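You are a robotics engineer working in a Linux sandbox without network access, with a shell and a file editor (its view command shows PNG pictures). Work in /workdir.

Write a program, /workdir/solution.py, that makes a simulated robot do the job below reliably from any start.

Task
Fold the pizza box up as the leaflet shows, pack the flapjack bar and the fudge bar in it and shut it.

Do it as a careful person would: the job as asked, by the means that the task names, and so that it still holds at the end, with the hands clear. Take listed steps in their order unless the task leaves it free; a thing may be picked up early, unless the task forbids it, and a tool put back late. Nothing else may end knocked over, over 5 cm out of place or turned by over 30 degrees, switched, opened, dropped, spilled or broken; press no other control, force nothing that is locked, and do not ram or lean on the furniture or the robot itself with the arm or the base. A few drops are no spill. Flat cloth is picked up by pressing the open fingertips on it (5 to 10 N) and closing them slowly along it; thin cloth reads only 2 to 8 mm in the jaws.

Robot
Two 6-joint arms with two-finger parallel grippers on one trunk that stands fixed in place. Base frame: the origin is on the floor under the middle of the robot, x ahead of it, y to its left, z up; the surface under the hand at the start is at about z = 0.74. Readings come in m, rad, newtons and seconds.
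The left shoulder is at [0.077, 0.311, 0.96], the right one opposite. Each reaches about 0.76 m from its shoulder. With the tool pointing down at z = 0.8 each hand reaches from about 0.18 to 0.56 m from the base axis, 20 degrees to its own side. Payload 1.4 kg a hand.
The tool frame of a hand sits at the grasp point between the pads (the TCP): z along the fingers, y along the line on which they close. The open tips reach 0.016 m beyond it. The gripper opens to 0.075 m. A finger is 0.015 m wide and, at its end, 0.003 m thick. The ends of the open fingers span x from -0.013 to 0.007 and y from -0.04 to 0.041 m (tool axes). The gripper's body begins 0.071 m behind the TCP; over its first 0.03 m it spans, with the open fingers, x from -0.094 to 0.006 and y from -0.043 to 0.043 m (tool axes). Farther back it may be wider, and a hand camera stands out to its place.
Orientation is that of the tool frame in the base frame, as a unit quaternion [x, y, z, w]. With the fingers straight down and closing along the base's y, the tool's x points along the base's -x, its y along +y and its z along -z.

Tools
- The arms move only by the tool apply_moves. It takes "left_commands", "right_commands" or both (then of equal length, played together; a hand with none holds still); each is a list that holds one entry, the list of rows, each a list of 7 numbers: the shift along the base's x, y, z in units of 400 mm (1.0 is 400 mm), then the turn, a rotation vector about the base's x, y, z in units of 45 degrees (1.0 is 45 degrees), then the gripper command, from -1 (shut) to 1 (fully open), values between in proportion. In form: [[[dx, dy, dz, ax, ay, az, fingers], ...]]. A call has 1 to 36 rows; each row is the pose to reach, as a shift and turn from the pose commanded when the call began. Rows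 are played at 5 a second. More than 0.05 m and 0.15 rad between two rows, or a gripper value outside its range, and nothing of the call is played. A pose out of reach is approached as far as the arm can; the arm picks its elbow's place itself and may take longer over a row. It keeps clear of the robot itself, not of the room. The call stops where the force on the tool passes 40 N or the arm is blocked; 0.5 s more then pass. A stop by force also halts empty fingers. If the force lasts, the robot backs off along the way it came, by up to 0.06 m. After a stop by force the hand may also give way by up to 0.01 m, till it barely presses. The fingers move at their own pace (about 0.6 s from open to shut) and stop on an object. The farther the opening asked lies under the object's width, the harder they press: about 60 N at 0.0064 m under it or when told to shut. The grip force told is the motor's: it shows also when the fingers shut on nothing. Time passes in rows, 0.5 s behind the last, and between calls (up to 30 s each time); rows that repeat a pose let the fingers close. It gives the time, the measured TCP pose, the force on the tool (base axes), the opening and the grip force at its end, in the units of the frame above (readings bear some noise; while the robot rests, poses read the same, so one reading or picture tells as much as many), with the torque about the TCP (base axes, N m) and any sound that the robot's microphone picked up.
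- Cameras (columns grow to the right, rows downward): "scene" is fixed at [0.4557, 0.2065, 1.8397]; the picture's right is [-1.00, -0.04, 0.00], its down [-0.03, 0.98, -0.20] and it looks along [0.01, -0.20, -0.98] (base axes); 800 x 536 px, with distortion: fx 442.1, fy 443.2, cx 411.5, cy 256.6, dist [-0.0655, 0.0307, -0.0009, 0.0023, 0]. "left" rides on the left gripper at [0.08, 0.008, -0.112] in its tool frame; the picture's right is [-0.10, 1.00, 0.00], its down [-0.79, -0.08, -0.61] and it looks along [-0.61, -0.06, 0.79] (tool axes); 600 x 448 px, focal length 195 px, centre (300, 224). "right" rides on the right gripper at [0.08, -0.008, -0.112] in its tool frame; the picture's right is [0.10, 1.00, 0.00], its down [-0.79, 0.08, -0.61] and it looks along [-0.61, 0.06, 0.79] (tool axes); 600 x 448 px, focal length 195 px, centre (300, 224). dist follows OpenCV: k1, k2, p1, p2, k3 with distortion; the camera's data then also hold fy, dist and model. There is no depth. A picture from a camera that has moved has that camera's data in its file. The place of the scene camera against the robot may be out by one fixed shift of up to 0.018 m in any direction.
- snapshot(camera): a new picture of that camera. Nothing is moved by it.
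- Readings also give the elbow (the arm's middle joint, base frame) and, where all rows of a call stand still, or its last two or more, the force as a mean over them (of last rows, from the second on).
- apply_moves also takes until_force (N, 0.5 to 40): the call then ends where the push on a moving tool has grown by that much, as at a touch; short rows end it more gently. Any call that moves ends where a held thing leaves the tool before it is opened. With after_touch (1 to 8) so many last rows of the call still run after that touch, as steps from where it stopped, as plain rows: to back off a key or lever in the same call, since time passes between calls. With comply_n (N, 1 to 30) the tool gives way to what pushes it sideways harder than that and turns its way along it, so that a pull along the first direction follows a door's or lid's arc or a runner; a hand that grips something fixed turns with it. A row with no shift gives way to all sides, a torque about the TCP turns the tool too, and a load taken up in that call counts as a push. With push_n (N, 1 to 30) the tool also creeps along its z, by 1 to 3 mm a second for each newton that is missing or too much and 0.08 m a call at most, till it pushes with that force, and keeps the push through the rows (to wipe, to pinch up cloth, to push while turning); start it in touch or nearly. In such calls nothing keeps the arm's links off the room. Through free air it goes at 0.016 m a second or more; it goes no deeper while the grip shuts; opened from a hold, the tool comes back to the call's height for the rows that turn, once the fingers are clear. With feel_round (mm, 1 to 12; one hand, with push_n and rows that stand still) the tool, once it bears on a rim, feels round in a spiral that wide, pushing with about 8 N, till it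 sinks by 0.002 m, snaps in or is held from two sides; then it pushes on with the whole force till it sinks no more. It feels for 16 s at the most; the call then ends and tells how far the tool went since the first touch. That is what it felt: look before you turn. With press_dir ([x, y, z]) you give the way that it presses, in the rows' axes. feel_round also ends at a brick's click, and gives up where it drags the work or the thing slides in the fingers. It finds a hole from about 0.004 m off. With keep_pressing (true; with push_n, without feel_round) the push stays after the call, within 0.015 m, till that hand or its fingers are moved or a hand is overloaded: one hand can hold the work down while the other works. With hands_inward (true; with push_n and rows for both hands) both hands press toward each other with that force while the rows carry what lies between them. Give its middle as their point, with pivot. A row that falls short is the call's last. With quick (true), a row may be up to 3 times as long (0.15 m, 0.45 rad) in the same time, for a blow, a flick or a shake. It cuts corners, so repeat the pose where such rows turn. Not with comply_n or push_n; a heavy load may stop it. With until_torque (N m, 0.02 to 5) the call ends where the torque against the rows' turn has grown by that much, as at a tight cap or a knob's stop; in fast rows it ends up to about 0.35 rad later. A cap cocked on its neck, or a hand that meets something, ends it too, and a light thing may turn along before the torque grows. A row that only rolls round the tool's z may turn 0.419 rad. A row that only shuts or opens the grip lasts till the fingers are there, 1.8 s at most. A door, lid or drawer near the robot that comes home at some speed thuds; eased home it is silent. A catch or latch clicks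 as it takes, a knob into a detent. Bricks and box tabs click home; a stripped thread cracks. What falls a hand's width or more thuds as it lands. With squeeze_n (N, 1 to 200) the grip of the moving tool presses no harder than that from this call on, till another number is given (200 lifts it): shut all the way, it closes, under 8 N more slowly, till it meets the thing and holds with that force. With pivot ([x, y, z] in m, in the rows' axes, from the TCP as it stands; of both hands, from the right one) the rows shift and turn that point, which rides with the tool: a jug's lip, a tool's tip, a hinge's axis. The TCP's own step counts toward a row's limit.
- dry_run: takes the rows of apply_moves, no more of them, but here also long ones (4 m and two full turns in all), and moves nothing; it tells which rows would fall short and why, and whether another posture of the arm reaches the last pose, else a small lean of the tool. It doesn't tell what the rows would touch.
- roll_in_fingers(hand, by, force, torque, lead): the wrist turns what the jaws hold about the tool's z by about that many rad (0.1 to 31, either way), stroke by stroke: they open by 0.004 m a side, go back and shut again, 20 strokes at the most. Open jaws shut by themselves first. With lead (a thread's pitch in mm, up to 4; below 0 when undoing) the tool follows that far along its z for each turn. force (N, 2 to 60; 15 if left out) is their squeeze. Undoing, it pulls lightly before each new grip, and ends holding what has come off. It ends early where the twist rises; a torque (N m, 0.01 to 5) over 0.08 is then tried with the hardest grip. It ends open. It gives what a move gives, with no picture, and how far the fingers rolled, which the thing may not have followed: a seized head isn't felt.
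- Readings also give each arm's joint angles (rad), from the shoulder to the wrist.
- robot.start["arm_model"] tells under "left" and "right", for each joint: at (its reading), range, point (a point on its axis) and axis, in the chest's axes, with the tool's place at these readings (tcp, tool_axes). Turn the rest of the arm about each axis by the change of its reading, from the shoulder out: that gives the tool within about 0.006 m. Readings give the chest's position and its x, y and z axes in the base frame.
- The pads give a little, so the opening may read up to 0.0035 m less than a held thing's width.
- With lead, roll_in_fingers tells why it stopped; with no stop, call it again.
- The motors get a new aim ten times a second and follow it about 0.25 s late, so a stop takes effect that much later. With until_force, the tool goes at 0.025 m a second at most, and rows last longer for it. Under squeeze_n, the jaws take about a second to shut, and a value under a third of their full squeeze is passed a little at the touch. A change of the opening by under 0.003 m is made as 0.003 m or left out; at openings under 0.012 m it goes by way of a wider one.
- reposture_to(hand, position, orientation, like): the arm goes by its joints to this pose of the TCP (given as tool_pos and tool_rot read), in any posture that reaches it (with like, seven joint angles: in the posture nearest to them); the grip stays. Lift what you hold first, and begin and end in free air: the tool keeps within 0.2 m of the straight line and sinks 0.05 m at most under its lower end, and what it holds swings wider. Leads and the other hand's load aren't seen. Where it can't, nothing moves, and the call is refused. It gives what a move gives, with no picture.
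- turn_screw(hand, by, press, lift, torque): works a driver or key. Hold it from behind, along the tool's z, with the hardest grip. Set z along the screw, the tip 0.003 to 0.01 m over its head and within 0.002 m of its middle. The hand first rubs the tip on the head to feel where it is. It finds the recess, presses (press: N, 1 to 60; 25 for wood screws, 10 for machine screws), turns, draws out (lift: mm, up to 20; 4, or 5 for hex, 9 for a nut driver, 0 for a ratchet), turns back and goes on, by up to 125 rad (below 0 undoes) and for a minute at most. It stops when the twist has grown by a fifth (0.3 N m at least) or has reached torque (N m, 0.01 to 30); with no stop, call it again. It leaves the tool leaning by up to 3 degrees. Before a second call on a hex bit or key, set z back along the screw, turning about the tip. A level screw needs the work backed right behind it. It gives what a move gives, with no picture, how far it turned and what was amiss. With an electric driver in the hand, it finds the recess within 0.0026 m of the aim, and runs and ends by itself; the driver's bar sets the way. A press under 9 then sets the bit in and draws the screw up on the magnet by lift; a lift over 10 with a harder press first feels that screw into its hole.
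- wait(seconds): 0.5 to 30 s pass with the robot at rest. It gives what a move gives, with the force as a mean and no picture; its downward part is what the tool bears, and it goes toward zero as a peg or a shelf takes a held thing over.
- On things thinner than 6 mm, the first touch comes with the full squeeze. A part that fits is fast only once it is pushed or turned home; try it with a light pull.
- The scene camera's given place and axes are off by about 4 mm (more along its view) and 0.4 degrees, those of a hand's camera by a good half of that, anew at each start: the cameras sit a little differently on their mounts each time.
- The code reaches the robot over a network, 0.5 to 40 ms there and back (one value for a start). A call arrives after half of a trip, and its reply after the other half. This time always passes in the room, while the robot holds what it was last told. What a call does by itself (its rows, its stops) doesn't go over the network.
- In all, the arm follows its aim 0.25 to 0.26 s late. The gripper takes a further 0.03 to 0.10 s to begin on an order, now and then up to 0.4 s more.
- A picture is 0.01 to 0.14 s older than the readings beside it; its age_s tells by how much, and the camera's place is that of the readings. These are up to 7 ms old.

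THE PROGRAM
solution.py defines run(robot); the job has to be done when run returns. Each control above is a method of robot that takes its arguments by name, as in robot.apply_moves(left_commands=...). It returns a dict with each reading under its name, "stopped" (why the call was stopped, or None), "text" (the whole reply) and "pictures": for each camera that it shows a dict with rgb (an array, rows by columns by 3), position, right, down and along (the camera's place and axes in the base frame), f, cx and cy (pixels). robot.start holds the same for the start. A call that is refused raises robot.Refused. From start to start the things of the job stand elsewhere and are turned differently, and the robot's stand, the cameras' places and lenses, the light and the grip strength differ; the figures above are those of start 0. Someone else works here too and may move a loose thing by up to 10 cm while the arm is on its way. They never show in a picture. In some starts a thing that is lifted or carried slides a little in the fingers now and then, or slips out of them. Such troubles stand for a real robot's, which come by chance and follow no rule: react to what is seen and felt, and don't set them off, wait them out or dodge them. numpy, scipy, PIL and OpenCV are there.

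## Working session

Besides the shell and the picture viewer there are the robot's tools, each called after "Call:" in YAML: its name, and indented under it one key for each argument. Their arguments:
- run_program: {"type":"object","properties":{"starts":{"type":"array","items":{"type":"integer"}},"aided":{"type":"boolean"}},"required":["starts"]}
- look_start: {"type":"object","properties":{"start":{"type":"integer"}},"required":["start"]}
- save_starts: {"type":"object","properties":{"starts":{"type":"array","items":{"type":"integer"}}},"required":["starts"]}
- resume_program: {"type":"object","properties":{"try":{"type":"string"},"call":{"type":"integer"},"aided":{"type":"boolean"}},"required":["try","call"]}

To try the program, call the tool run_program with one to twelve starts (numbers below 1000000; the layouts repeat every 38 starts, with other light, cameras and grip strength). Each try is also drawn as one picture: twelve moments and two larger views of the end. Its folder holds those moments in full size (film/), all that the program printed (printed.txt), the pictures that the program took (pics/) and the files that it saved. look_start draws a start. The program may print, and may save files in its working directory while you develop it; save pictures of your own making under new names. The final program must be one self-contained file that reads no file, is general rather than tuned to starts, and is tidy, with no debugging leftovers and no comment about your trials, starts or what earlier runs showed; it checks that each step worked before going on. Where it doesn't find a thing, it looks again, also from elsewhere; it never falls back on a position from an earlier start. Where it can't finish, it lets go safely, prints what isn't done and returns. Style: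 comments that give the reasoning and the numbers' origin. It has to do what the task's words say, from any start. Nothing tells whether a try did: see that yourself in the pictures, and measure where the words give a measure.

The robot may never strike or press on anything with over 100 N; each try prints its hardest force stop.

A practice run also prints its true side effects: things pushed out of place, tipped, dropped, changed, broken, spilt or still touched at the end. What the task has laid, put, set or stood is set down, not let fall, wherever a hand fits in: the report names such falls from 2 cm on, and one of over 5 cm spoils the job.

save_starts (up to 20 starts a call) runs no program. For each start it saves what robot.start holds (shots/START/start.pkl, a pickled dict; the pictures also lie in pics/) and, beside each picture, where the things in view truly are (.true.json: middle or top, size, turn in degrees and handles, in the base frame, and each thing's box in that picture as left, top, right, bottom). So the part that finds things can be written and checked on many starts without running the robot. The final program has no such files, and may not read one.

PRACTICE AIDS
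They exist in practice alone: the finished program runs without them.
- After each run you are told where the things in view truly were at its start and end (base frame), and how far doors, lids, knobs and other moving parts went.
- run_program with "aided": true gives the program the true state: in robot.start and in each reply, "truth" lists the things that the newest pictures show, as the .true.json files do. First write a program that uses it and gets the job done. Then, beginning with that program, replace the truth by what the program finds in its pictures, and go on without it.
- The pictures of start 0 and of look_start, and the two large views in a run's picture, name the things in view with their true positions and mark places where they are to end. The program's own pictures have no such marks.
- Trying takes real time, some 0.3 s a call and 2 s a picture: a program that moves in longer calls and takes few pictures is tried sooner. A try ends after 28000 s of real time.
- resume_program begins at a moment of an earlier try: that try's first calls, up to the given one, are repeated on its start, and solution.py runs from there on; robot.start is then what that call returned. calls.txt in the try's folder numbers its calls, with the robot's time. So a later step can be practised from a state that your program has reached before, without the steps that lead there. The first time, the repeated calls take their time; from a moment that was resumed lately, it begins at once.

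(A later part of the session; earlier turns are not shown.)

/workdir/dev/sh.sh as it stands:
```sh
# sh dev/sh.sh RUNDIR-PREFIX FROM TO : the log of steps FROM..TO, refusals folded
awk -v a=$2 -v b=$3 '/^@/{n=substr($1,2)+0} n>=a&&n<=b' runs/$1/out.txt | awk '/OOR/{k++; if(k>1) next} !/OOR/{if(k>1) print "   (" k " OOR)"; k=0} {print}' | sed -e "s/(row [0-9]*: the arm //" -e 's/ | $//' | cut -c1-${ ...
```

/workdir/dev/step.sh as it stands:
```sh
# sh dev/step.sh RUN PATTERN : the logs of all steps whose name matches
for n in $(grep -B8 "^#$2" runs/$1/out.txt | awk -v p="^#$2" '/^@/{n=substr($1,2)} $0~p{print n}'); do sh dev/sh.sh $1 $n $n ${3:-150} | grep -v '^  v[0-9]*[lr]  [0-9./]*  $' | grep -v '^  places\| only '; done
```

```bash
cd /workdir; cat src/a_base.py src/b_box.py src/j_job.py
```

```text
import copy
import re
from collections import Counter, namedtuple
from contextlib import suppress

import numpy as np
import cv2
from scipy.spatial.distance import cdist
from scipy.spatial.transform import Rotation

X, Y, Z = np.eye(3)
TABLE = 740.0


def turn(vec):
    """Rotation matrix of a rotation vector in radians."""
    return cv2.Rodrigues(np.array(vec, float))[0]


def rot(axis, degrees):
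    return turn(np.asarray(axis, float) * np.radians(degrees))


def rotvec(R):
    return Rotation.from_matrix(R).as_rotvec()


def unit(v):
    return np.asarray(v, float) / (np.linalg.norm(v) + 1e-12)


def cross(a, b):
    return np.array([a[1] * b[2] - a[2] * b[1], a[2] * b[0] - a[0] * b[2], a[0] * b[1] - a[1] * b[0]])


def heading(degrees):
    return np.array([np.cos(np.radians(degrees)), np.sin(np.radians(degrees)), 0.0])


def azimuth(v):
    return np.degrees(np.arctan2(v[1], v[0]))


def wrap(degrees):
    return (degrees + 180) % 360 - 180


def ramp(x, a, b):
    t = np.clip((x - a) / (b - a), 0, 1)
    return t * t * (3 - 2 * t)


# ---------------------------------------------------------------- the arms
# Link lengths and joint ranges are those of robot.start["arm_model"].
HANDS = ('left', 'right')
SIDE = {'left': 1, 'right': -1}
UPPER, FORE, FORE_BEND, WRIST = 264.0, 252.3, 0.2401, 73.7
TOOL = np.array([44.0, 0.0, 166.6])
Q_LOW = np.array([-2.58, -1.536, 0.40, -1.536, 0.035, -2.059])
Q_HIGH = np.array([2.58, 2.059, 3.054, 1.536, 3.107, 2.059])
TIP = np.array([4.0, 0.0, 16.0])
OPEN = 75.0


def shoulder(hand):
    return np.array([60.0, 300.0 * SIDE[hand], 960.0])


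def forward(hand, q):
    """TCP, tool axes, and a point on and the axis of each joint."""
    s = -SIDE[hand]
    out = np.array([np.cos(s * q[0]), np.sin(s * q[0]), 0.0])
    side = np.array([-out[1], out[0], 0.0])

    def link(a):
        return np.sin(a) * out + np.cos(a) * Z

    p0 = shoulder(hand)
    p1 = p0 + 20 * out
    p2 = p1 + UPPER * link(q[1])
    p3 = p2 + FORE * link(q[1] + q[2] - FORE_BEND)
    a = q[1] + q[2] + q[3]
    p4 = p3 + WRIST * link(a)
    x0 = link(a + np.pi / 2)
    b, c = s * (q[4] - np.pi / 2), s * q[5]
    z = np.cos(b) * link(a) - np.sin(b) * side
    y0 = np.cos(b) * side + np.sin(b) * link(a)
    R = np.array([np.cos(c) * x0 + np.sin(c) * y0, np.cos(c) * y0 - np.sin(c) * x0, z]).T
    return p4 + R @ TOOL, R, np.array([p0, p1, p2, p3, p4, p4]), np.array([s * Z, side, side, side, s * x0, s * z])


def inverse(hand, p, R):
    """Joint angles for a TCP pose, elbow up; out of reach, the elbow comes out straight."""
    s = -SIDE[hand]
    w = p - R @ TOOL - shoulder(hand)
    az = np.arctan2(w[1], w[0])
    out = np.array([np.cos(az), np.sin(az), 0.0])
    z = R[:, 2]
    b = np.arcsin(np.clip(z[1] * out[0] - z[0] * out[1], -1, 1))
    a = np.arctan2(z @ out, z[2]) % (2 * np.pi)
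    r, h = np.hypot(w[0], w[1]) - 20 - WRIST * np.sin(a), w[2] - WRIST * np.cos(a)
    e = np.arccos(np.clip((r * r + h * h - UPPER ** 2 - FORE ** 2) / (2 * UPPER * FORE), -1, 1))
    q1 = np.arctan2(r, h) - np.arctan2(FORE * np.sin(e), UPPER + FORE * np.cos(e))
    x0 = np.cos(a) * out - np.sin(a) * Z
    c = np.arctan2(R[:, 0] @ cross(z, x0), R[:, 0] @ x0)
    return np.array([s * az, q1, e + FORE_BEND, a - q1 - e - FORE_BEND, np.pi / 2 - s * b, s * c])


def joint_margin(q):
    return float(np.minimum(q - Q_LOW, Q_HIGH - q).min())


def weight_torque(points, axes, R):
    """Torque (N m) of the links' weight on joints 2 to 5, from rough link masses."""
    torque = np.zeros(6)
    for kg, at, n in ((1.3, (points[1] + points[2]) / 2, 2), (1.0, (points[2] + points[3]) / 2, 3),
                      (0.45, points[4], 4), (0.9, points[4] + 70 * R[:, 2], 5)):
        d = at - points[:n]
        torque[:n] -= 9.81e-3 * kg * (axes[:n, 0] * d[:, 1] - axes[:n, 1] * d[:, 0])
    return torque[1:5]


def pointing(az, tilt=0.0, roll=0.0):
    """Tool axes: fingers leaning `tilt` degrees from straight down toward azimuth `az`, then rolled."""
    return rot(Z, az) @ rot(Y, -tilt) @ np.diag([-1.0, 1.0, -1.0]) @ rot(Z, -roll)
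THICK=2.6
def mirror(poly): return [(u,-v) for u,v in poly][::-1]
def sym(half): return half+mirror(half)
_side=[(88.2,86.6),(88.2,139.6),(-88.2,139.6),(-88.2,86.6)]
_ear=[(88.2,89.5),(148.2,89.5),(148.2,127),(129.5,137),(88.2,137)]
_bear=[(-u,v) for u,v in _ear][::-1]
_wing=[(-150,82),(-153,93),(-163,105),(-180,119),(-199,127.3),(-294,127.3),(-309,82)]
# name: parent, point on hinge, direction away from parent, outline
PANELS={
 'base':(None,(0,0),(1,0),sym([(91.6,86.6),(-91.6,86.6)])),
 'front':('base',(91.6,0),(1,0),sym([(144.6,87),(91.6,87)])),
 'top':('front',(144.6,0),(1,0),sym([(151.5,83.5),(144.6,83.5)])),
 'inner':('top',(151.5,0),(1,0),sym([(203.8,81),(151.5,83.5)])),
 'back':('base',(-91.6,0),(-1,0),sym([(-91.6,87),(-144.6,87)])),
 'lid':('back',(-144.6,0),(-1,0),sym([(-144.6,82),(-317.6,82)])),
 'flap':('lid',(-317.6,0),(-1,0),sym([(-317.6,77),(-362.5,64.5)])),
}
for _n,_f,_s in(('+',list,1),('-',mirror,-1)):
    PANELS['side'+_n]=('base',(0,86.6*_s),(0,_s),_f(_side))
    PANELS['fear'+_n]=('side'+_n,(88.2,0),(1,0),_f(_ear))
    PANELS['bear'+_n]=('side'+_n,(-88.2,0),(-1,0),_f(_bear))
    PANELS['wing'+_n]=('lid',(0,82*_s),(0,_s),_f(_wing))
NAMES=list(PANELS); HINGES=NAMES[1:]
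def frames(ang):
    "pose of each panel in box frame (mm); flat coordinates have z=0 in the card's middle"
    F={'base':(np.eye(3),np.array([0,0,THICK/2]))}
    for n in HINGES:
        par,p,d,_=PANELS[n]; a=np.radians(ang.get(n,0)); c,s=np.cos(a),np.sin(a)
        d=np.array([*d,0.]); z=np.array([0,0,1.]); p=np.array([*p,0.])
        R=np.eye(3)+(c-1)*(np.outer(d,d)+np.outer(z,z))+s*(np.outer(z,d)-np.outer(d,z))
        Rp,tp=F[par]; F[n]=(Rp@R,tp+Rp@(p-R@p))
    return F
def _samples(step=5.):
    out=[]
    for i,n in enumerate(NAMES):
        P=np.array(PANELS[n][3],float)
        for a,b in zip(P,np.roll(P,-1,0)):
            L=np.linalg.norm(b-a); t=(b-a)/L; k=max(1,int(L/step))
            for s in (np.arange(k)+0.5)/k: out.append([i,*(a+(b-a)*s),t[0],t[1]])
    return np.array(out)
SAMP=_samples()
POLY=[np.array(PANELS[n][3],float) for n in NAMES]
def cam_of(pic):
    return np.array(pic['position'],float),_ortho(np.c_[pic['right'],pic['down'],pic['along']])
def _ortho(R):
    U,_,V=np.linalg.svd(R); return U@V
def pix(pic,d):
    z=np.maximum(d[...,2],1e-6); x=d[...,0]/z; y=d[...,1]/z
    if 'dist' in pic:
        k1,k2,p1,p2,k3=pic['dist']; r2=np.minimum(x*x+y*y,2); k=1+k1*r2+k2*r2*r2+k3*r2**3
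        x,y=x*k+2*p1*x*y+p2*(r2+2*x*x),y*k+p1*(r2+2*y*y)+2*p2*x*y
    return np.stack([pic['f']*x+pic['cx']-0.5,pic.get('fy',pic['f'])*y+pic['cy']-0.5],-1)
def hits(F,o,D):
    "ray parameter at which rays o+t*D meet each panel (inf: miss)"
    out=np.full((len(NAMES),len(D)),np.inf)
    for i,n in enumerate(NAMES):
        R,t=F[n]; ol=(o-t)@R; Dl=D@R; s=-ol[2]/np.where(abs(Dl[:,2])<1e-9,1e-9,Dl[:,2])
        q=ol[:2]+s[:,None]*Dl[:,:2]; P=POLY[i]; E=np.roll(P,-1,0)-P
        ins=((q[:,None,1]-P[:,1])*E[:,0]-(q[:,None,0]-P[:,0])*E[:,1]>=0).all(1)&(s>0)
        out[i,ins]=s[ins]
    return out
# ---------------------------------------------------------------- the job
# plan(body, state, draws) gives (worth, ...); do(body, plan) carries it out; a plan worth less than `good` asks for a better place; `unease` ranks the places.
Step=namedtuple('Step','name plan do good unease')
EARS,WINGS=('bear+','bear-','fear+','fear-'),('wing+','wing-')
def pinching(name,least,most,good,unease):
    return Step('pinch '+name,lambda b,st,draws:plan_pinch(b,st,name,draws),lambda b,plan:fold_flap(b,name,plan[1],least,most),good,unease)
def scooping(verb,name,unease,goal,force,seconds):
    return Step(verb+name,lambda b,st,draws:plan_scoop(b,st,name,goal,draws),lambda b,plan:scoop(b,name,plan,goal,force,seconds),6,unease)
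def sweeping(verb,name,unease,goal,seconds):
    return Step(verb+name,lambda b,st,draws:plan_ear(b,st,name,goal,draws),lambda b,plan:fold_ear(b,name,plan,goal,seconds),5,unease)
def next_step(b):
    """The first thing that is still to be done. An angle that is aimed for is eased by 2 degrees with each go, down to what will just do."""
    st=b.est.box(); a=st.ang
    def lacks(step,name,aim,least): return a[name]<max(aim-2*b.tries[step+name],least)
    if not b.locked:
        if not handles(st): return pinching(max(SIDES,key=lambda n:plan_pinch(b,st,n)[0]+a[n]-3*b.tries['pinch '+n]),66,145,0,FOR_TRAY)
        for n in SIDES:
            if lacks('pinch ',n,66,55) and max(a['fear'+n[-1]],a['bear'+n[-1]])<30: return pinching(n,66,145,6,FOR_TRAY)
        for n in SIDES:
            if max(a['fear'+n[-1]],a['bear'+n[-1]])<30 and lacks('crease ',n,83,76): return scooping('crease ',n,FOR_TRAY,147,24,4)
        for n in EARS:
            if lacks('turn ',n,*((84,74) if n[0]=='b' else (76,70))): return sweeping('turn ',n,FOR_TRAY,*((160,4) if n[0]=='b' else (142,2)))
        if a['front']+bend(st,'inner')<21: return pinching('inner',21,70,3,FOR_TRAY)
        for n in SIDES:
            if not wedged(st) and lacks('true ',n,84,79): return scooping('true ',n,FOR_TRAY,102,0,1)
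        return Step('roll the front',plan_roll,roll_over,6,FOR_TRAY)
    if lid_angle(st)<11:
        for n in EARS[:2]:
            if lacks('true ',n,88,82): return sweeping('true ',n,FOR_TRAY,166,4)
        for n in WINGS:
            if lacks('pinch ',n,66,55): return pinching(n,66,145,6,FOR_WINGS)
        for n in WINGS:
            if lacks('crease ',n,89,83): return scooping('crease ',n,FOR_WINGS,158,0,5)
        if lacks('pinch ','flap',48,40): return pinching('flap',48,102,6,FOR_LID)
        return Step('raise the back',lambda b,st,draws:plan_raise(b,st,80,draws),lambda b,plan:raise_lid(b,plan,80),4,FOR_LID)
    for n in BARS:
        if n not in b.room.bars and n not in b.packed: return Step('find the '+n,lambda b,st,draws:(0,),lambda b,plan:seek_bar(b,n),0,None)
        if n not in b.packed: return Step('pack the '+n,lambda b,st,draws:(0,),lambda b,plan:pack_bar(b,n),0,None)
    if lid_angle(st)<178 or a['flap']<80: return Step('shut the lid',plan_shut,shut_lid,6,FOR_LID)
    if not b.checked: return Step('check the lid',lambda b,st,draws:(0,),lambda b,plan:check_lid(b),0,None)
def take_step(b,step):
    """Plan the step, move the box first if that gives the hands more room, and do it."""
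    st=b.est.box(); plan=step.plan(b,st,100)
    if -40<plan[0]<step.good: plan=max(plan,step.plan(b,st,220),key=lambda f:f[0])
    if plan[0]<step.good and b.tries['shift for '+step.name]<2:
        log(step.name,'only %.0f'%plan[0]); b.tries['shift for '+step.name]+=1; place=find_place(b,st,step,plan[0])
        if place is not None: return shift_box(b,place)
    b.tries[step.name]+=1; told(b,step,plan)
    if plan[0]<-14: raise Stuck('there is no room for it')
    step.do(b,plan)
def do_job(b):
    """Returns what could not be done, or None."""
    survey(b); lost=False; troubles=0
    while troubles<25:
        try:
            if lost: lost=False; refind(b)
            if b.outcomes: take_stock(b)
            step=next_step(b)
            if step is None: return None
            if b.tries[step.name]>=6: break
            take_step(b,step)
        except Stuck as why: log('STUCK',why); troubles+=1; lost=isinstance(why,Lost); come_clear(b)
    return next_step(b).name
def run(robot):
    b=Body(robot); work(b)
def work(b):
    try: left=do_job(b)
    except(Stuck,b.robot.Refused) as why: left=str(why)
    come_clear(b)
    for h in HANDS:
        with suppress(Stuck):
            if b.room: b.play({h:b.route(h,rest_pose(h))[1]},squeeze_n=200)
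    print('Not done: %s, and what follows it.'%left if left else 'The box is folded, packed and shut.')
```

```bash
cd /workdir; for n in 1 4 13 3; do echo == $n; sh dev/step.sh 080_start$n shut 150 | tail -24; done; ls runs/080_start1 | tail -12
```

```text
== 1
@31 1206.8
#shut the lid 13:r,-1,1,-11,-40 hold 89,0,52,12,-21,36 t1207 cpu178
    hold l 94,2,52 e 6,3,-2 F 1,3,15 w4/2
    under r -288,2,47 e 1,1,-6 F 0,-2,0 w0/43
    40 r -246,-1,111 e 5,-2,2 F -2,-4,-1 w0/43 | back=40
    70 r -156,3,171 e 2,2,-2 F -2,-5,0 w0/43 | back=66 lid=4
    110 r -67,-4,136 e -2,-4,0 F -2,1,2 w0/43 | back=90 lid=16
    130 r -39,-2,115 e 3,-3,-1 F -1,-1,2 w0/43 | lid=40
    159 r -14,-2,81 e 3,-3,-2 F -1,-4,2 w0/43 | lid=70
tuck 14:1,0,-5
    on l 104,0,95 e -1,0,2 F 0,0,1 w0/44
    0.5 l 86,1,79 e -1,1,-2 F 0,-1,1 w0/43 | back=87 lid=76 flap=79
    1 l 68,6,85 e -5,6,5 F 5,6,1 w0/43 | lid=79 bear-=89 B456,-43,91
    set l 68,3,81 e -5,3,1 F 1,4,1 w0/43 | flap=73 B457,-47,91
    in l 71,-1,66 e -17,5,12 F 1,0,3 w0/43 | lid=86 flap=55
    in r -13,-1,67 e 6,-8,-6 F -1,0,5 w0/43
    deeper r -10,-1,61 e 8,-8,-5 F -2,2,6 w0/43 | back=90 flap=43
    home r -11,-1,56 e 8,-8,-1 F -3,4,12 w0/43 | flap=22
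== 4
@29 1168.3
#shut the lid 13:r,-1,2,-25,-40 hold 89,-2,52,9,-22,21 t1168 cpu224
  v99l  0.80/186  ERR flap:61~2
    hold l 93,2,51 e 6,5,-4 F 1,5,14 w3/2
  v100r  0.65/46  ERR flap:60~2
    under r -297,3,37 e -2,1,-3 F -2,-3,-1 w0/35
    40 r -249,-1,112 e 2,-3,3 F -1,1,-3 w0/34 | back=40 lid=0 flap=51
    70 r -160,3,172 e -1,0,-1 F -1,-3,-2 w0/35 | back=66 lid=5
    110 r -70,-2,134 e -5,-4,-1 F -5,2,2 w0/35 | back=91 lid=16
    130 r -43,0,116 e -2,-3,0 F -4,1,1 w0/35 | lid=38
    159 r -15,-1,89 e 2,-3,5 F -4,3,2 w0/35 | lid=64 B443,22,82
tuck 14:1,0,-5
  v101l  0.80/153  ERR flap:60~3
    on l 98,3,118 e 0,3,1 F 0,-5,0 w0/39
    0.5 l 81,3,98 e 0,3,-4 F 3,2,1 w0/39 | back=88 lid=68 flap=82
    1 l 64,-1,103 e -2,-1,3 F 4,1,0 w0/39 | back=86 lid=70 flap=106 bear+=94 bear-=94
    set l 63,-1,106 e -2,-1,6 F 3,7,0 w0/39 | lid=72 flap=94 bear+=92 bear-=92 B442,17,83
    in l 71,2,64 e -13,5,6 F 0,-2,4 w0/40 | lid=86 flap=56 bear+=89 bear-=89 B438,8,83
    in r -21,2,66 e -4,-7,1 F -1,-2,2 w0/34
    deeper r -18,2,61 e -2,-7,3 F -1,0,5 w0/35 | back=90 flap=46 bear+=93 bear-=93
    home r -15,-1,57 e 1,-10,7 F -2,0,12 w0/34 | flap=30
== 13
@38 1461.2
#shut the lid 11:r,-1,6,-20,-37 hold 89,10,52,13,-20,32 t1461 cpu434
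  v124l  0.85/215  ERR flap:57~4
    hold l 92,11,54 e 3,0,-1 F 1,-1,17 w2/0
  v125r  0.56/67  ERR flap:57~3
    under r -297,6,36 e 1,0,1 F -4,-1,-1 w0/41
    40 r -251,4,112 e 2,-3,4 F 0,1,-2 w0/41 | back=40 lid=0 flap=50
    70 r -158,8,173 e 0,1,0 F -2,2,-1 w0/41 | back=66 lid=5
    110 r -67,4,133 e -2,-2,-3 F -3,0,3 w0/41 | back=91 lid=18
    130 r -43,7,114 e -1,1,-2 F -4,1,0 w0/41 | lid=39
    159 r -14,5,87 e 3,-1,4 F -4,3,2 w0/41 | lid=65 B396,26,80
tuck 14:1,0,-7
  v126l  0.85/141  ERR flap:57~4
    on l 100,-1,115 e 0,-1,-2 F 1,3,1 w0/41
    0.5 l 84,0,99 e 1,0,-1 F 2,2,1 w0/41 | flap=83
    1 l 59,1,101 e -8,1,4 F 3,4,1 w0/41 | back=86 lid=75 flap=78 bear+=89 bear-=89 B394,9,80
    set l 63,0,99 e -4,0,2 F 0,1,2 w0/41 | flap=68
    in l 73,-1,63 e -17,0,9 F -1,-3,4 w0/41 | back=89 lid=86 flap=50
    in r -23,10,64 e -1,1,-4 F -1,1,3 w0/41
    deeper r -21,9,61 e 0,1,0 F -4,2,6 w0/41 | back=90 flap=39
    home r -19,5,57 e 2,-3,4 F -4,4,14 w0/41 | flap=22
== 3
@32 1114.2
#shut the lid 14:r,-1,0,-16,-40 hold 89,-1,52,8,-22,50 t1114 cpu195
  v104l  0.79/175  ERR flap:65~6
    hold l 93,2,54 e 1,1,0 F 2,3,14 w3/0
  v105r  0.85/107  ERR flap:60~3
    under r -290,-1,43 e 4,-1,1 F -1,-2,0 w0/42
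    40 r -250,1,110 e 1,0,1 F -2,-3,0 w0/43 | back=39
    70 r -158,3,173 e 1,3,0 F -1,-3,-1 w0/42 | back=66 lid=5
    110 r -70,0,133 e -5,-1,-3 F -3,-1,2 w0/42 | back=91 lid=15
    130 r -42,0,116 e -1,-1,-1 F -3,-1,1 w0/42 | lid=37
    159 r -17,0,83 e 0,-1,0 F -2,1,3 w0/43 | lid=68
tuck 14:1,0,-5
  v106l  0.77/116  ERR flap:60~3
    on l 102,-1,107 e 0,-1,2 F 2,4,0 w0/42
    0.5 l 82,0,92 e -3,0,1 F 1,0,1 w0/43 | flap=88
    1 l 68,3,89 e -1,3,0 F 5,5,-1 w0/42 | back=88 lid=71 flap=113
    set l 69,3,89 e -1,3,0 F 3,5,-1 w0/42
    in l 73,1,63 e -11,8,6 F 0,1,2 w0/42 | back=87 lid=82 flap=108 bear+=89 bear-=89
    in r -16,-1,70 e -3,-2,-1 F -2,-1,4 w0/42
    deeper r -15,-1,67 e -3,-3,4 F -2,1,8 w0/43
    home r -12,-1,50 e -1,-2,-5 F -3,1,11 w0/42 | back=90 lid=92 flap=89 side-=90 bear+=92 bear-=92
v112.pkl
v112_right.jpg
v113.pkl
v113_left.jpg
v114.pkl
v114_left.jpg
v115.pkl
v115_right.jpg
v116.pkl
v116_left.jpg
v117.pkl
v117_right.jpg
```

```bash
cd /workdir; for n in 1 4 13 3 5 12 14 15 17; do echo == $n; grep -A3 '^#check' runs/080_start$n/out.txt | cut -c1-260 | grep -v '^#'; done; for n in 5 12 14 15 17; do echo == $n; sh dev/step.sh 080_start$n shut 150 | grep -A9 ' 159 ' | grep -v '^tuck\|  v'; done
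```

```text
== 1
lid [('5779', '14,25,7'), ('6196', '13,25,7'), ('6835', '10,25,7'), ('6504', '2,25,-4'), ('3463', '18,25,7'), ('-5826', '25,25,7')]
== 4
lid [('10576', '-10,25,-7'), ('12569', '-10,25,-7'), ('12939', '-10,25,-7'), ('15244', '-10,25,-7'), ('8016', '-2,25,-7'), ('7537', '-1,25,7')]
== 13
lid [('-142', '25,25,1'), ('-209', '24,25,7'), ('-489', '24,25,7'), ('-1149', '25,25,7'), ('-5618', '25,25,7'), ('-6238', '25,25,7')]
== 3
lid [('13403', '-3,-2,1'), ('12773', '-3,-1,1'), ('12016', '-3,-2,1'), ('12033', '-3,3,1'), ('11669', '-3,25,-1'), ('6727', '-2,15,7')]
== 5
lid [('11375', '-3,-1,1'), ('10680', '-3,-2,1'), ('9393', '-2,-2,-1'), ('9524', '-2,-2,1'), ('9991', '-2,0,1'), ('6893', '5,5,7')]
== 12
lid [('15806', '1,0,0'), ('15211', '1,0,1'), ('14173', '2,0,1'), ('13052', '2,7,1'), ('9008', '-5,-25,-7'), ('10763', '-1,-9,-7')]
== 14
lid [('11850', '-2,-8,0'), ('11851', '-3,-9,-1'), ('11602', '-3,-7,0'), ('12301', '-3,-7,-1'), ('10320', '-1,-6,1'), ('6155', '8,0,7')]
== 15
lid [('14665', '0,2,1'), ('14097', '0,2,1'), ('13120', '0,3,1'), ('12306', '1,7,3'), ('13198', '1,4,1'), ('12206', '0,2,-1')]
== 17
lid [('17056', '-1,-1,0'), ('16287', '-2,0,1'), ('15058', '0,-1,0'), ('14236', '0,3,0'), ('13796', '4,24,-7'), ('4277', '8,7,7')]
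== 5
    159 r -15,0,87 e 2,0,4 F 0,0,3 w0/40 | lid=66
    on l 98,-2,104 e -1,-2,-1 F -1,-2,-1 w0/45
    0.5 l 82,3,93 e 0,3,0 F 4,4,0 w0/44 | flap=88
    1 l 69,4,93 e 0,4,0 F 6,5,-1 w0/44 | flap=111
    set l 68,4,92 e 0,4,0 F 6,7,0 w0/44 | flap=113
    in l 72,-2,61 e -8,9,3 F 1,-1,1 w0/44 | back=87 lid=83 flap=106 bear+=89
    in r -14,-2,69 e 1,-1,7 F -3,1,6 w0/41
    deeper r -13,-2,62 e 0,-1,8 F -1,2,7 w0/41 | lid=87 flap=103
    home r -13,-2,48 e 0,-1,2 F -3,5,11 w0/40 | back=88 lid=94 flap=86 side+=90
== 12
    159 r -17,0,82 e 0,0,-2 F -2,-1,2 w0/40 | lid=71
    on l 98,-2,92 e -1,-2,4 F 2,3,1 w0/44 | flap=66
    0.5 l 82,1,81 e -2,1,0 F 5,4,-1 w0/43 | flap=93
    1 l 71,3,82 e -2,3,1 F 4,1,-1 w0/43 | flap=114
    set l 72,3,82 e -1,3,1 F 5,6,-1 w0/43
    in l 78,3,55 e -6,11,-1 F 2,1,1 w0/43 | lid=81 flap=106
    in r -13,-1,70 e -2,0,-3 F -2,0,5 w0/39
    deeper r -13,-1,64 e -2,0,-2 F -3,2,8 w0/40 | lid=84 flap=102
== 14
    159 r -15,-1,84 e 2,-2,1 F -3,2,1 w0/42 | lid=67 wing-=87
    on l 100,0,105 e 0,0,0 F 1,0,2 w0/42
    0.5 l 82,4,91 e -1,3,-2 F 3,10,1 w0/42 | back=87 lid=71 flap=87
    1 l 68,2,94 e -1,2,2 F 4,0,0 w0/41 | flap=113
    set l 67,1,92 e -2,1,0 F 4,6,-1 w0/41 | back=86 lid=73 bear+=89 bear-=89
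    in l 71,-1,59 e -11,5,5 F 0,1,2 w0/42 | lid=83 flap=99
    in r -15,-2,69 e 0,-4,-1 F 0,-1,2 w0/42
    deeper r -14,-2,62 e 0,-4,-2 F -4,2,6 w0/42 | back=87 lid=88 flap=92 B414,-40,75
    home r -16,-3,49 e -1,-5,-5 F 0,-1,10 w0/42 | lid=94 flap=86 side+=90 side-=90 bear+=91
== 15
    159 r -18,0,81 e -1,1,-2 F -1,-1,3 w0/43 | lid=71
    on l 99,0,87 e 2,0,1 F 4,7,1 w0/45 | flap=63
    0.5 l 81,2,80 e -1,2,-1 F 6,6,1 w0/45 | flap=95
    1 l 71,3,82 e -2,3,0 F -2,-7,1 w0/45 | flap=114
    set l 72,3,82 e -1,3,0 F 4,5,-1 w0/45
    in l 78,2,56 e -4,12,-2 F 6,8,-1 w0/45 | lid=80 flap=105
    in r -17,-1,69 e -5,2,-3 F -3,0,5 w0/43
    deeper r -17,-1,65 e -6,1,0 F -4,1,8 w0/43 | lid=83 flap=102
== 17
    159 r -14,1,86 e 3,0,3 F -1,1,3 w0/44 | lid=67
    on l 98,-1,104 e 0,-1,1 F 3,7,0 w0/45 | flap=56
    0.5 l 80,1,93 e -1,1,0 F 3,4,1 w0/45 | flap=92
    1 l 68,2,93 e -1,2,0 F 5,5,-1 w0/45 | flap=115
    set l 68,2,93 e -1,2,0 F 5,5,-1 w0/45
    in l 74,2,61 e -7,4,4 F 0,-1,1 w0/45 | back=87 lid=82 flap=108 bear+=89 bear-=89
    in r -14,-2,71 e 2,0,9 F -2,0,4 w0/44
    deeper r -12,-2,70 e 3,0,14 F -4,3,9 w0/44 | back=89 lid=80
```

```bash
cd /workdir; cat src/d_room.py src/e_move.py
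```

```text
# ---------------------------------------------------------------- what the arms must keep clear of
def _hand_balls():
    balls=[]
    for z,x0,x1,r in((14,-4,3,2),(7,-7,2,2.7),(-1,-11,1,3.7),(-10,-18,0,5),(-20,-27,-1,6),(-31,-44,-2,7.5),(-43,-72,-4,9),(-57,-84,-6,12)):
        for x in np.linspace(x0,x1,int((x1-x0)/(1.5*r+3))+2): balls+=[(x,s*r,z,r,s) for s in(1,-1)]
    balls+=[(x,s*19,-55,8,s) for x in(-89,-1) for s in(1,-1)]+[(x,y,-74,15,0) for x in(-80,-57,-33,-10) for y in(-28,0,28)]
    balls+=[(-44,0,z,29,0) for z in(-105,-128,-150)]+[(x,0,-124,8,0) for x in(0,18,36,54)]+[(80,0,-118,20,0)]
    return np.array(balls,float)
BALLS=_hand_balls()
# link (upper arm, forearm, wrist), offset across it, offset along it from its far joint, radius
LINKS=np.array([(0,-10,-198,45),(0,-10,-132,45),(0,-10,-66,45),(0,-12,5,62),(1,-58,-240,55),(1,-47,-190,40),(1,-35,-145,33),(1,-24,-100,33),(1,-12,-55,37),(1,0,-3,48),
                (2,-4,-54,46),(2,-8,0,31),(2,-44,7,28),(2,-70,-19,32),(2,-72,9,31)])
LINK_R=LINKS[:,3]
RADII=np.r_[BALLS[:,3],LINK_R]
FINGER=np.r_[BALLS[:,4],LINK_R*0]
DEPTH=np.r_[16-BALLS[:,2],LINK_R*0+300]
BIG=(RADII>=7.5)|(DEPTH<3)
def arm_balls(h,q,w):
    p,R,pts,ax=forward(h,q); c=BALLS[:,:3].copy(); c[:,1]+=BALLS[:,4]*w/2
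    along=np.diff(pts[1:5],axis=0)/[[UPPER],[FORE],[WRIST]]; x,y,_=ax[1]; across=along@[[0,0,-y],[0,0,x],[y,-x,0]]; k=LINKS[:,0]
    return np.vstack([p+c@R.T,pts[2+k]+across[k]*LINKS[:,1:2]+along[k]*LINKS[:,2:3]])
def obstacle(*arms):
    """The larger balls of an arm in one or more postures, as rows of x, y, z and radius."""
    return np.vstack([np.c_[P,RADII][BIG] for P in arms])
def apart(P,other): return float(((cdist(P[BIG],other[:,:3])-other[:,3]).min(1)-RADII[BIG]).min())
def block(centre,yaw,half):
    """The six faces of an upright block, as rows of outward normal and offset."""
    N=np.r_[rot(Z,yaw).T,-rot(Z,yaw).T]; return np.c_[N,-N@centre-np.r_[half,half]]
def beyond(P,faces):
    """Distance of points from solids given by their faces (one column for each solid); negative within."""
    e=(P@faces[...,:3].reshape(-1,3).T+faces[...,3].ravel()).reshape(*P.shape[:-1],-1,6)
    return np.sqrt((np.maximum(e,0)**2).sum(-1))+np.minimum(e.max(-1),0)
CHEST=block([0,0,829],0,[162,390,29])
def _edges():
    out=np.zeros((len(POLY),8,3)); out[:,:,2]=-1e3
    for i,P in enumerate(POLY):
        E=np.roll(P,-1,0)-P; n=np.c_[E[:,1],-E[:,0]]/np.linalg.norm(E,axis=1)[:,None]; out[i,:len(P)]=np.c_[n,-(n*P).sum(1)]
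    return out
EDGES=_edges()
class Card:
    """The box in one state, ready for distance checks."""
    def __init__(s,state):
        F=state.frames(); s.R=np.array([F[n][0] for n in NAMES]); s.t=np.array([F[n][1] for n in NAMES])
    def gaps(s,P):
        L=(P[None]-s.t[:,None])@s.R
        out=np.maximum((L[...,:2]@EDGES[:,:,:2].transpose(0,2,1)+EDGES[:,None,:,2]).max(2),0)
        return np.hypot(out,L[...,2])-THICK/2
SOFT=FINGER!=0
CARD_MARGIN=RADII+np.where(DEPTH>200,14,np.where(SOFT,3,8))
class Room:
    """The table's near edge (heading of its inward normal, distance), the leaflet and the bars (x, y, heading)."""
    def __init__(s,edge,leaflet,bars):
        s.edge,s.leaflet,s.bars=edge,leaflet,bars; s.cache={}
    def on_table(s,P): return P@heading(s.edge[0])-s.edge[1]
    def solids(s,but=None):
        """The faces of the chest, the leaflet and the bars."""
        key=tuple(tuple(place) for n,place in s.bars.items() if n!=but)
        if key not in s.cache:
            foot=np.array([*s.leaflet[:2],TABLE]); back=heading(s.leaflet[2]); stand=block(foot+100*back,s.leaflet[2],[100,SHEET[0]/2,SHEET[2]])
            slope=unit(Z*SHEET[1]-back*SHEET[2]); stand[3]=[*slope,-slope@foot]
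            s.cache[key]=np.array([CHEST,stand]+[block([x,y,TABLE],yaw,[BAR[0]/2,BAR[1]/2,BAR[2]+THICK]) for x,y,yaw in key])
        return s.cache[key]
    def spare(s,P,card,touch=None,bar=None):
        """The least clearance (mm) beyond what errors of pose may use up. With `touch`, the fingers may meet the table and those panels."""
        gaps=card.gaps(P)-CARD_MARGIN; table=P[:,2]-TABLE-RADII-10*~SOFT
        if touch is not None:
            for n in touch: gaps[NAMES.index(n),SOFT]=np.inf
            table[DEPTH<25]=np.inf
        solid=(beyond(P,s.solids(bar))-RADII[:,None]).min(0)
        return float(min(gaps.min(),table.min(),(solid-[14,20,6,6][:len(solid)]).min()))
FRICTION=np.radians([0.27,0.8,0.5,0.4,0.47,0.45])
STIFF=np.array([80,80,80,40,10,10.])
OTHER={'left':'right','right':'left'}
class Stuck(Exception):
    """A step can't go on as planned."""
class Lost(Stuck):
    """The box isn't where or as it was believed to be."""
class Pt:
    """A way point: tool point `at` is at p; R tool axes; w opening; f force the tool is to put on things; grip: opening asked for"""
    def __init__(s,p,R,w,at=TIP,f=(0,0,0),grip=None):
        s.R=R; s.w=w; s.at=np.array(at,float); s.f=np.array(f,float); s.tcp=np.array(p,float)-R@s.at; s.grip=w if grip is None else grip
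    def point(s,at=None): return s.tcp+s.R@(s.at if at is None else at)
    def but(s,shift=(0,0,0),w=None,f=None,grip=None):
        return Pt(s.point()+shift,s.R,s.w if w is None else w,s.at,s.f if f is None else f,grip if grip is not None or w is not None else s.grip)
def finger(sign,w): return TIP+[0,sign*w/2,0]
def between(a,b,step,spin=6.):
    pa,pb=a.point(b.at),b.point(); d=rotvec(b.R@a.R.T)
    n=max(1,int(np.ceil(max(np.linalg.norm(pb-pa)/step,np.linalg.norm(b.tcp-a.tcp)/36,np.degrees(np.linalg.norm(d))/spin,np.linalg.norm(b.f-a.f)/6,abs(b.w-a.w)/max(step*1.5,6))-1e-6)))
    return [Pt(pa+(pb-pa)*t,turn(d*t)@a.R,a.w+(b.w-a.w)*t,b.at,a.f+(b.f-a.f)*t,a.grip+(b.grip-a.grip)*t) for t in np.arange(1,n+1)/n]
def pose_of(h,q,w): return Pt(*forward(h,q)[:2],w,np.zeros(3))
def rest_pose(h,swing=20): return Pt(shoulder(h)+heading(swing*SIDE[h])*215+Z*15,pointing(swing*SIDE[h]),OPEN)
def pressing(h,q,pt):
    """How far the joints' aims must lie beyond q, so that the soft arm puts the way point's force on things."""
    p,R,pts,ax=forward(h,q); return np.cross(ax,p+R@pt.at-pts)@pt.f/1000/STIFF
def span(q): return (UPPER+FORE)*np.cos((q[2]-FORE_BEND)/2)
def ease(q):
    """Room left in the joints, in mm of the same worth as clearance. The wrist sags by some degrees, and the arm gives way when more than 502 mm are asked for between shoulder and wrist."""
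    return float(min(150*min((np.minimum(q-Q_LOW,Q_HIGH-q)-[0.05,0.05,0,0.1,0.15,0.1]).min(),2.45-q[2]),2*(502-span(q))))
MOST_LAG=0.17
SHORT=r'(left|right) hand out of reach[^:]*: row (\d+).*?short by ([\d.]+) m and ([\d.]+) rad'
class Body:
    def __init__(s,robot):
        s.robot=robot; s.last=robot.start; s.est=Belief(robot.start); s.room=None
        s.cmd={h:s.read(h) for h in HANDS}; s.aim={h:s.here(h) for h in HANDS}
        s.lead={h:np.zeros(6) for h in HANDS}; s.bias={h:np.zeros(6) for h in HANDS}; s.fric={h:FRICTION.copy() for h in HANDS}
        s.q={h:inverse(h,*s.read(h)) for h in HANDS}; s.lost=set(); s.holding={}; s.clicks=0
        s.tries=Counter(); s.packed={}; s.locked=False; s.doubts=s.outcomes=(); s.checked=False
    def read(s,h): return np.array(s.last[h+'_tool_pos'])*1000,Rotation.from_quat(s.last[h+'_tool_rot']).as_matrix()
    def width(s,h): return s.last[h+'_width']*1000
    def here(s,h):
        p,R=s.est.true(h,*s.read(h)); return Pt(p,R,min(s.width(h),OPEN),np.zeros(3))
    def balls(s,h,pt=None):
        pt=pt or s.aim[h]; return arm_balls(h,inverse(h,pt.tcp,pt.R),pt.w)
    def bulk(s,h,*pts):
        """An arm as an obstacle to the other one. The robot's own check goes by the poses that are asked for, so these count too."""
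        postures=[]
        for pt in pts or [s.aim[h]]: motor=s.est.joints(h,pt.tcp,pt.R,1); postures+=[s.balls(h,pt),arm_balls(h,motor+pressing(h,motor,pt),pt.w)]
        return obstacle(*postures)
    def spare(s,h,pt,card,touch=None,other=None,bar=None):
        q=inverse(h,pt.tcp,pt.R)
        if ease(q)<-40 or span(q)>UPPER+FORE-0.01: return min(ease(q),-28)-np.linalg.norm(forward(h,q)[0]-pt.tcp)
        motor=s.est.joints(h,pt.tcp,pt.R,1)
        if ease(motor)<-15: return ease(motor)
        lag=pressing(h,motor,pt) if pt.f.any() else np.zeros(6)
        return min(ease(motor),500*(MOST_LAG-abs(lag[1])),s.clearance(arm_balls(h,q,pt.w),arm_balls(h,motor+lag,pt.w),card,touch,other,bar))
    def clearance(s,true,asked,card,touch=None,other=None,bar=None):
        room=min(s.room.spare(true,card,touch,bar),(beyond(asked,CHEST[None])[:,0]-RADII).min()-4)
        return room if other is None else min(room,apart(true,other)-6,apart(asked,other)-10)
    def path(s,h,pts,step=30.,spin=6.):
        out=[s.aim[h]]
        for p in pts: out+=between(out[-1],p,step,spin)
        return out[1:]
    def row(s,h,pt):
        q=s.est.joints(h,pt.tcp,pt.R); s.lead[h]=np.clip(s.lead[h]+(q-s.q[h])/0.003,-1,1); s.q[h]=q
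        lag=pressing(h,q,pt); lag/=max(abs(lag[1])/(MOST_LAG-0.008),1)
        p,R,_,_=forward(h,np.clip(q+lag+s.fric[h]*s.lead[h]+s.bias[h],Q_LOW+0.02,Q_HIGH-0.02))
        return p,R,pt
    def play(s,paths,free=False,again=0,carry_on=False,**kw):
        rows={h:[s.row(h,p) for p in v] for h,v in paths.items()}; n=max(len(v) for v in rows.values())
        rows={h:v+v[-1:]*(n-len(v)) for h,v in rows.items()}
        i=shortfalls=0
        while i<n:
            out=[]; index=[]; prev={h:s.cmd[h] for h in rows}
            while i<n:
                d={h:(rows[h][i][0]-prev[h][0],rotvec(rows[h][i][1]@prev[h][1].T)) for h in rows}
                k=int(max(max(np.linalg.norm(a)/48,np.linalg.norm(b)/0.144) for a,b in d.values()))+1
                if out and (len(out)+k>36 or any(np.trace(rows[h][i][1]@s.cmd[h][1].T)<-0.7 for h in rows)): break
                for t in np.arange(1,k+1)/k: out.append({h:(prev[h][0]+d[h][0]*t,turn(d[h][1]*t)@prev[h][1],rows[h][i][2]) for h in rows})
                prev={h:rows[h][i][:2] for h in rows}; index+=[i]*k; i+=1
            args={h+'_commands':[[[*((r[h][0]-s.cmd[h][0])/400).tolist(),*(rotvec(r[h][1]@s.cmd[h][1].T)/(np.pi/4)).tolist(),float(np.clip(2*r[h][2].grip/OPEN-1,-1,1))] for r in out]] for h in rows}
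            was={h:s.read(h) for h in rows}
            s.last=s.robot.apply_moves(**args,**kw); s.note()
            short={h:(int(k),1000*float(far),float(turned)) for h,k,far,turned in re.findall(SHORT,s.last['text'])}
            end=min([len(out)]+[k for k,_,_ in short.values()])
            for h in rows:
                before=out[end-2][h] if end>1 else s.cmd[h]; s.cmd[h]=out[end-1][h][:2]; s.aim[h]=out[end-1][h][2]; p,R=s.read(h)
                s.est.moved(h,np.linalg.norm(p-was[h][0])/120+np.linalg.norm(rotvec(R@was[h][1].T))/0.7+0.03)
                if h in short:
                    s.lost.add(h); (p,R),(_,far,turned)=s.cmd[h],short[h]
                    s.cmd[h]=(p+unit(before[0]-p)*far,turn(unit(rotvec(before[1]@R.T))*turned)@R)
            if s.last['stopped']:
                for h in rows: s.cmd[h]=s.read(h); s.halt(h)
                at=re.search(r'row (\d+)',s.last['stopped'])
                if not(again and at and ('limit' in s.last['stopped'] or carry_on and 'left the tool' in s.last['stopped'])): return False
                again-=1; i=index[min(int(at.group(1)),len(index))-1]
            elif short:
                shortfalls+=1; i=index[end-1]+1
                if shortfalls>10 or max(far for _,far,_ in short.values())>(25 if i==n else 50):
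                    for h in rows: s.halt(h)
                    raise Stuck('an arm cannot follow its way')
        if free:
            for h in rows:
                if h in s.lost or np.linalg.norm(s.read(h)[0]-forward(h,s.q[h])[0])>25: s.resync(h); continue
                e=np.clip(s.q[h]-inverse(h,*s.read(h)),-0.02,0.02); e[1:4]*=ramp(s.q[h][2],0.6,1.0)
                s.bias[h]+=0.25*e; s.fric[h]=np.clip(s.fric[h]+0.2*e*s.lead[h],0.4*FRICTION,2*FRICTION)
        return True
    def halt(s,h):
        """Take the pose where the hand has stopped as its aim."""
        grip=s.aim[h].grip; s.aim[h]=s.here(h); s.aim[h].grip=grip; s.q[h]=inverse(h,*s.read(h)); s.lead[h]*=0
    def note(s): s.clicks+=s.last['text'].count('click')
    def wait(s,seconds): s.last=s.robot.wait(seconds=seconds); s.note()
    def go(s,h,*pts,step=30.,spin=6.,**kw): return s.play({h:s.path(h,pts,step,spin)},**kw)
    def resync(s,h):
        """After a stop the robot's commanded pose is unknown; a move by the joints sets it anew."""
        p,R,_=s.row(h,s.aim[h])
        try: s.last=s.robot.reposture_to(hand=h,position=(p/1000).tolist(),orientation=Rotation.from_matrix(R).as_quat().tolist(),like=list(s.last[h+'_joint angles']))
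        except s.robot.Refused: return
        s.cmd[h]=(p,R); s.lost.discard(h); s.note()
    def route(s,h,goal):
        """Poses that lead by the joints from the present pose to the goal, directly or over higher ones, and their clearance."""
        start=s.aim[h]; card=Card(s.est.box()); other=s.bulk(OTHER[h]); ik=lambda p:inverse(h,p.tcp,p.R)
        a,z=ik(start),ik(goal); home=ik(rest_pose(h))
        def raised(q,by): return q+np.array([0,-0.3,0.05,0.05,0,0])*by
        def tucked(q): return np.r_[q[0],home[1:5],q[5]]
        vias=[[],[raised((a+z)/2,0.5)]]+[[raised(a,k),raised(z,k)] for k in(0.35,0.8,1.4)]+[[raised(a,k),tucked(a),tucked(z),raised(z,k)] for k in(0,0.4,0.9)]+[[raised(a,k),home,raised(z,k)] for k in(0,0.4,0.9)]
        best=(-np.inf,None); ends=[s.spare(h,p,card,None,other) for p in(start,goal)]
        for via in vias:
            qs=[a]
            for q in via+[z]:
                n=int(max(abs(q-qs[-1])/[0.07,0.07,0.09,0.12,0.12,0.135]))+1; qs+=list(np.linspace(qs[-1],q,n+1)[1:])
            k=np.arange(len(qs)); ws=start.w+(goal.w-start.w)*np.minimum(k/min(k[-1],5),1)
            need=np.minimum(14,np.minimum(ends[0]-2+3*k,ends[1]-2+3*k[::-1]))
            lack=np.inf
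            for q,w,m in zip(qs,ws,need):
                motor=s.est.joints(h,*forward(h,q)[:2],1); lack=min(lack,s.clearance(arm_balls(h,q,w),arm_balls(h,motor,w),card,None,other)-m,300*joint_margin(q))
                if lack<best[0]: break
            if lack>best[0]: best=(lack,[pose_of(h,q,w) for q,w in zip(qs[1:-1],ws[1:-1])]+[goal])
            if lack>=0: break
        return best
    def at_rest(s,h): return np.linalg.norm(s.aim[h].tcp-rest_pose(h).tcp)<5
    def travel(s,h,goal):
        if h in s.lost and s.here(h).point(TIP)[2]>TABLE+25: s.halt(h); s.resync(h)
        lack,pts=s.route(h,goal)
        if lack<-14 and not s.at_rest(OTHER[h]) and not s.aim[OTHER[h]].f.any():
            s.play({OTHER[h]:s.route(OTHER[h],rest_pose(OTHER[h]))[1]}); lack,pts=s.route(h,goal)
        if lack<-14: raise Stuck('no clear way for the %s arm'%h)
        return s.play({h:pts},free=True,squeeze_n=200)
    def look(s,name):
        r=s.robot.snapshot(camera=name); tell(r)
        vw=s.est.view(name,r['pictures'][name],None if name=='scene' else s.read(name)); vw.room=s.room
        for h in HANDS: vw.hide(s.balls(h,s.here(h)),RADII*np.where(DEPTH>200,0.85,1))
        return vw
DICE=np.random.default_rng(0)
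def search(score,*ranges,draws=150):
    """The best arguments for score(): random draws from the ranges (lists are choices), then smaller and smaller steps from the best."""
    dice=DICE
    def draw(near=None,size=1):
        return [(r[dice.integers(len(r))] if near is None else near[i]) if isinstance(r,list) else dice.uniform(*r) if near is None
                else float(np.clip(near[i]+dice.normal()*size*(r[1]-r[0]),*r)) for i,r in enumerate(ranges)]
    found=sorted(((score(*x),x) for x in(draw() for _ in range(draws))),key=lambda f:-f[0])[:3]
    for k in range(draws):
        i=k%3 if k<draws//2 else int(np.argmax([f[0] for f in found])); x=draw(found[i][1],0.15*(1-k/draws)+0.015); v=score(*x)
        if v>found[i][0]: found[i]=(v,x)
    return max(found,key=lambda f:f[0])
```

```bash
cd /workdir; ls runs/080_start13/film | tail -5; tail -12 runs/080_start13/out.txt | cut -c1-200; cat src/e_watch.py
```

```text
07_861s.png
08_1065s.png
09_1293s.png
10_1368s.png
11_1544s.png
  v126l  0.85/141  ERR flap:57~4
    on l 100,-1,115 e 0,-1,-2 F 1,3,1 w0/41 | 
    0.5 l 84,0,99 e 1,0,-1 F 2,2,1 w0/41 | flap=83
    1 l 59,1,101 e -8,1,4 F 3,4,1 w0/41 | back=86 lid=75 flap=78 bear+=89 bear-=89 B394,9,80
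    set l 63,0,99 e -4,0,2 F 0,1,2 w0/41 | flap=68
    in l 73,-1,63 e -17,0,9 F -1,-3,4 w0/41 | back=89 lid=86 flap=50
    in r -23,10,64 e -1,1,-4 F -1,1,3 w0/41 | 
    deeper r -21,9,61 e 0,1,0 F -4,2,6 w0/41 | back=90 flap=39
    home r -19,5,57 e 2,-3,4 F -4,4,14 w0/41 | flap=22
@39 1518.3
#check the lid 0  t1518 cpu436
lid [('-142', '25,25,1'), ('-209', '24,25,7'), ('-489', '24,25,7'), ('-1149', '25,25,7'), ('-5618', '25,25,7'), ('-6238', '25,25,7')]
# ---------------------------------------------------------------- keeping track of the box
CAMERA,GAZE=np.array([80.,0,-112]),unit([-0.2,0,0.98])
def place_of(st): return np.array([*st.c[:2],azimuth(st.R[:,0])])
def placed(st,place): return State([*place[:2],TABLE],rot(Z,place[2]),st.ang)
def way(a,b):
    """The change of place and heading from a to b."""
    return np.array([b[0]-a[0],b[1]-a[1],wrap(b[2]-a[2])])
def leaning(h,p,tilt,side,roll):
    """Tool axes at p: fingers tilted away from the shoulder, tilted sideways, and rolled."""
    az=azimuth(p-shoulder(h)); return rot(heading(az),side)@pointing(az,tilt,roll)
def observe(b,camera,steady=True,options=({},)):
    """Take a picture and bring the belief up to date. Each option gives the ranges that some creases may now have; the one that fits best is taken.
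    With `steady`, a box that has moved ends the step, whose plan no longer holds."""
    before=b.est.box(); vw=b.vw=b.look(camera); prior=b.est; prior.loosen(creases=0.7); found=[]
    for wide in(False,True):
        for ranges in(*options,*(d for d in b.doubts if d not in options)):
            est=copy.deepcopy(prior)
            for name,(low,high) in ranges.items(): est.expect(name,(low+high)/2,(high-low)/4.5+1)
            if wide: est.loosen(place=15,yaw=5,creases=5)
            seen=est.see(vw,(30,20,12,8,5,4,3),tries=8) if wide else est.see(vw)
            found.append((vw.score if seen else -1e6*(1+(seen is False))-len(found),seen,est))
            if seen and vw.share>0.88 and vw.miss<0.07*vw.count: break
        _,seen,b.est=max(found,key=lambda f:f[0])
        if seen is not False: break
    record(b,vw,seen); st=b.est.box()
    if seen is False: raise Lost('the box is not as expected')
    if steady and np.linalg.norm(way(place_of(before),place_of(st))*[1,1,3])>25: raise Stuck('the box has moved')
    if steady and max(abs(st.ang[n]-before.ang[n]) for n in HINGES)>25: raise Stuck('a crease has given way')
    return st
def go_to_view(b,h,target,rolls=(-100,100),eyes=(),near=None):
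    """Bring the hand's camera to where the target shows above the fingers, away from the places in `eyes`, or near a given one."""
    card=Card(b.est.box()); other=b.bulk(OTHER[h])
    def pose(dx,dy,z,*lean):
        p=np.array([target[0]+dx,target[1]+dy,TABLE+z]); return Pt(p,leaning(h,p,*lean),OPEN)
    def score(*x):
        pt=pose(*x); eye=pt.point(CAMERA); sight=(target-eye)@pt.R; off=np.degrees(np.arccos(np.clip(unit(sight)@GAZE,-1,1)))
        novel=min([np.linalg.norm(eye-e) for e in eyes]+[150]) if near is None else -2*np.linalg.norm(eye-near)
        return min(b.spare(h,pt,card,None,other),22)-0.25*max(off-8,0)-0.04*abs(np.linalg.norm(sight)-220)-0.05*np.hypot(*x[3:5])+0.08*novel
    b.travel(h,pose(*search(score,(-200,200),(-200,200),(70,190),(-15,45),(-25,25),rolls)[1]))
def panel_middle(st,name):
    R,t=st.frames()[name]; return t+R[:,:2]@POLY[NAMES.index(name)].mean(0)
def review(b,h):
    """See which of the outcomes (options as for observe) a step has had; look from elsewhere while a crease is unclear."""
    options=b.outcomes or({},); b.est.loosen(place=6,yaw=2,creases=1.5); eyes=[]; st=observe(b,h,False,options); b.outcomes=()
    for _ in range(4):
        unsure=[n for n in options[0] if b.est.doubt(n)>(4 if len(eyes)<2 else 7) and n!='top']
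        if not unsure: break
        eyes.append(b.vw.p); go_to_view(b,h,panel_middle(st,max(unsure,key=b.est.doubt)),eyes=eyes); st=observe(b,h,False)
    return st
def take_stock(b):
    """See what has come of a step that was broken off."""
    target=panel_middle(b.est.box(),next(iter(b.outcomes[0]),'base')); h='left' if target[1]>0 else 'right'
    b.travel(OTHER[h],rest_pose(OTHER[h])); go_to_view(b,h,target); b.est.loosen(place=10,yaw=4); review(b,h)
def scene_views(b):
    """Pictures of the scene camera, with the arms swung further aside each time, as they may hide what is looked for."""
    for swing in(20,65,-10):
        for h in HANDS:
            pt=rest_pose(h,swing)
            if np.linalg.norm(b.aim[h].tcp-pt.tcp)>5: b.go(h,pt,free=True)
        yield b.look('scene')
def calibrate(b,hands=HANDS):
    """Two pictures of the box with the wrist rolled either way tell a hand's errors from its camera's."""
    views=[]
    for h in hands:
        for rolls in((-75,-30),(30,75)):
            st=b.est.box(); go_to_view(b,h,st.c+st.R[:,0]*(50 if h=='left' else -60),rolls); seen=b.est.see(vw:=b.look(h),(30,20,12,8,5,4,3),tries=10); record(b,vw,seen); views.append(vw)
        b.travel(h,rest_pose(h))
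    return views
def survey(b):
    """Find the blank, the bars, the leaflet and the table's edge."""
    finders={'blank':(0.6,lambda vw:find_box(vw,b.est.box(),np.arange(0,360,8))),'leaflet':(0.9,find_leaflet),**{n:(0.5,lambda vw,n=n:find_bar(vw,n)) for n in BARS}}
    found={n:(-np.inf,) for n in finders}; views=[]; b.est.locate((400,-130,0),30)
    for vw in scene_views(b):
        views.append(vw)
        for n,(enough,find) in finders.items():
            if found[n][0]<enough: found[n]=max(found[n],find(vw))
        if all(found[n][0]>=finders[n][0] for n in finders): break
    log('survey',len(views),*('%s %.2f %s'%(n[:4],v[0],I(v[1:])) for n,v in found.items()))
    if found['blank'][0]<0.15: raise Stuck('the blank was not found')
    views+=[b.look(h) for h in HANDS]; b.est.locate(found['blank'][1:],8)
    b.room=Room(find_edge(views)[1:],found['leaflet'][1:],{n:found[n][1:] for n in BARS if found[n][0]>0.25})
    b.est.see(views[-3]); record(b,views[-3],None); views=views[:-2]+calibrate(b); b.room.edge=find_edge(views)[1:]; log('edge',I(b.room.edge))
def refind(b):
    """With the arms out of the way, find the box wherever it has got to, then see it from near."""
    st=b.est.box(); best=(-np.inf,)
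    for vw in scene_views(b):
        for ranges in(*(b.outcomes or[{}]),*b.doubts):
            guess=st.copy(); guess.ang.update({n:np.mean(r) for n,r in ranges.items()})
            best=max(best,(*find_box(vw,guess,place_of(st)[2]+np.arange(-48,49,8)),ranges),key=lambda f:f[0])
        if best[0]>0.5: break
    log('refind %.2f'%best[0],I(best[1:4]),best[4])
    for n,free in zip(HINGES,b.est.free):
        low,high=best[4].get(n,(st.ang[n]-7,st.ang[n]+7))
        if free and abs(low+high)>6: b.est.expect(n,(low+high)/2,(high-low)/4.5+1)
    if best[0]>0.1: b.est.locate(best[1:4],8)
    calibrate(b,['right'])
```

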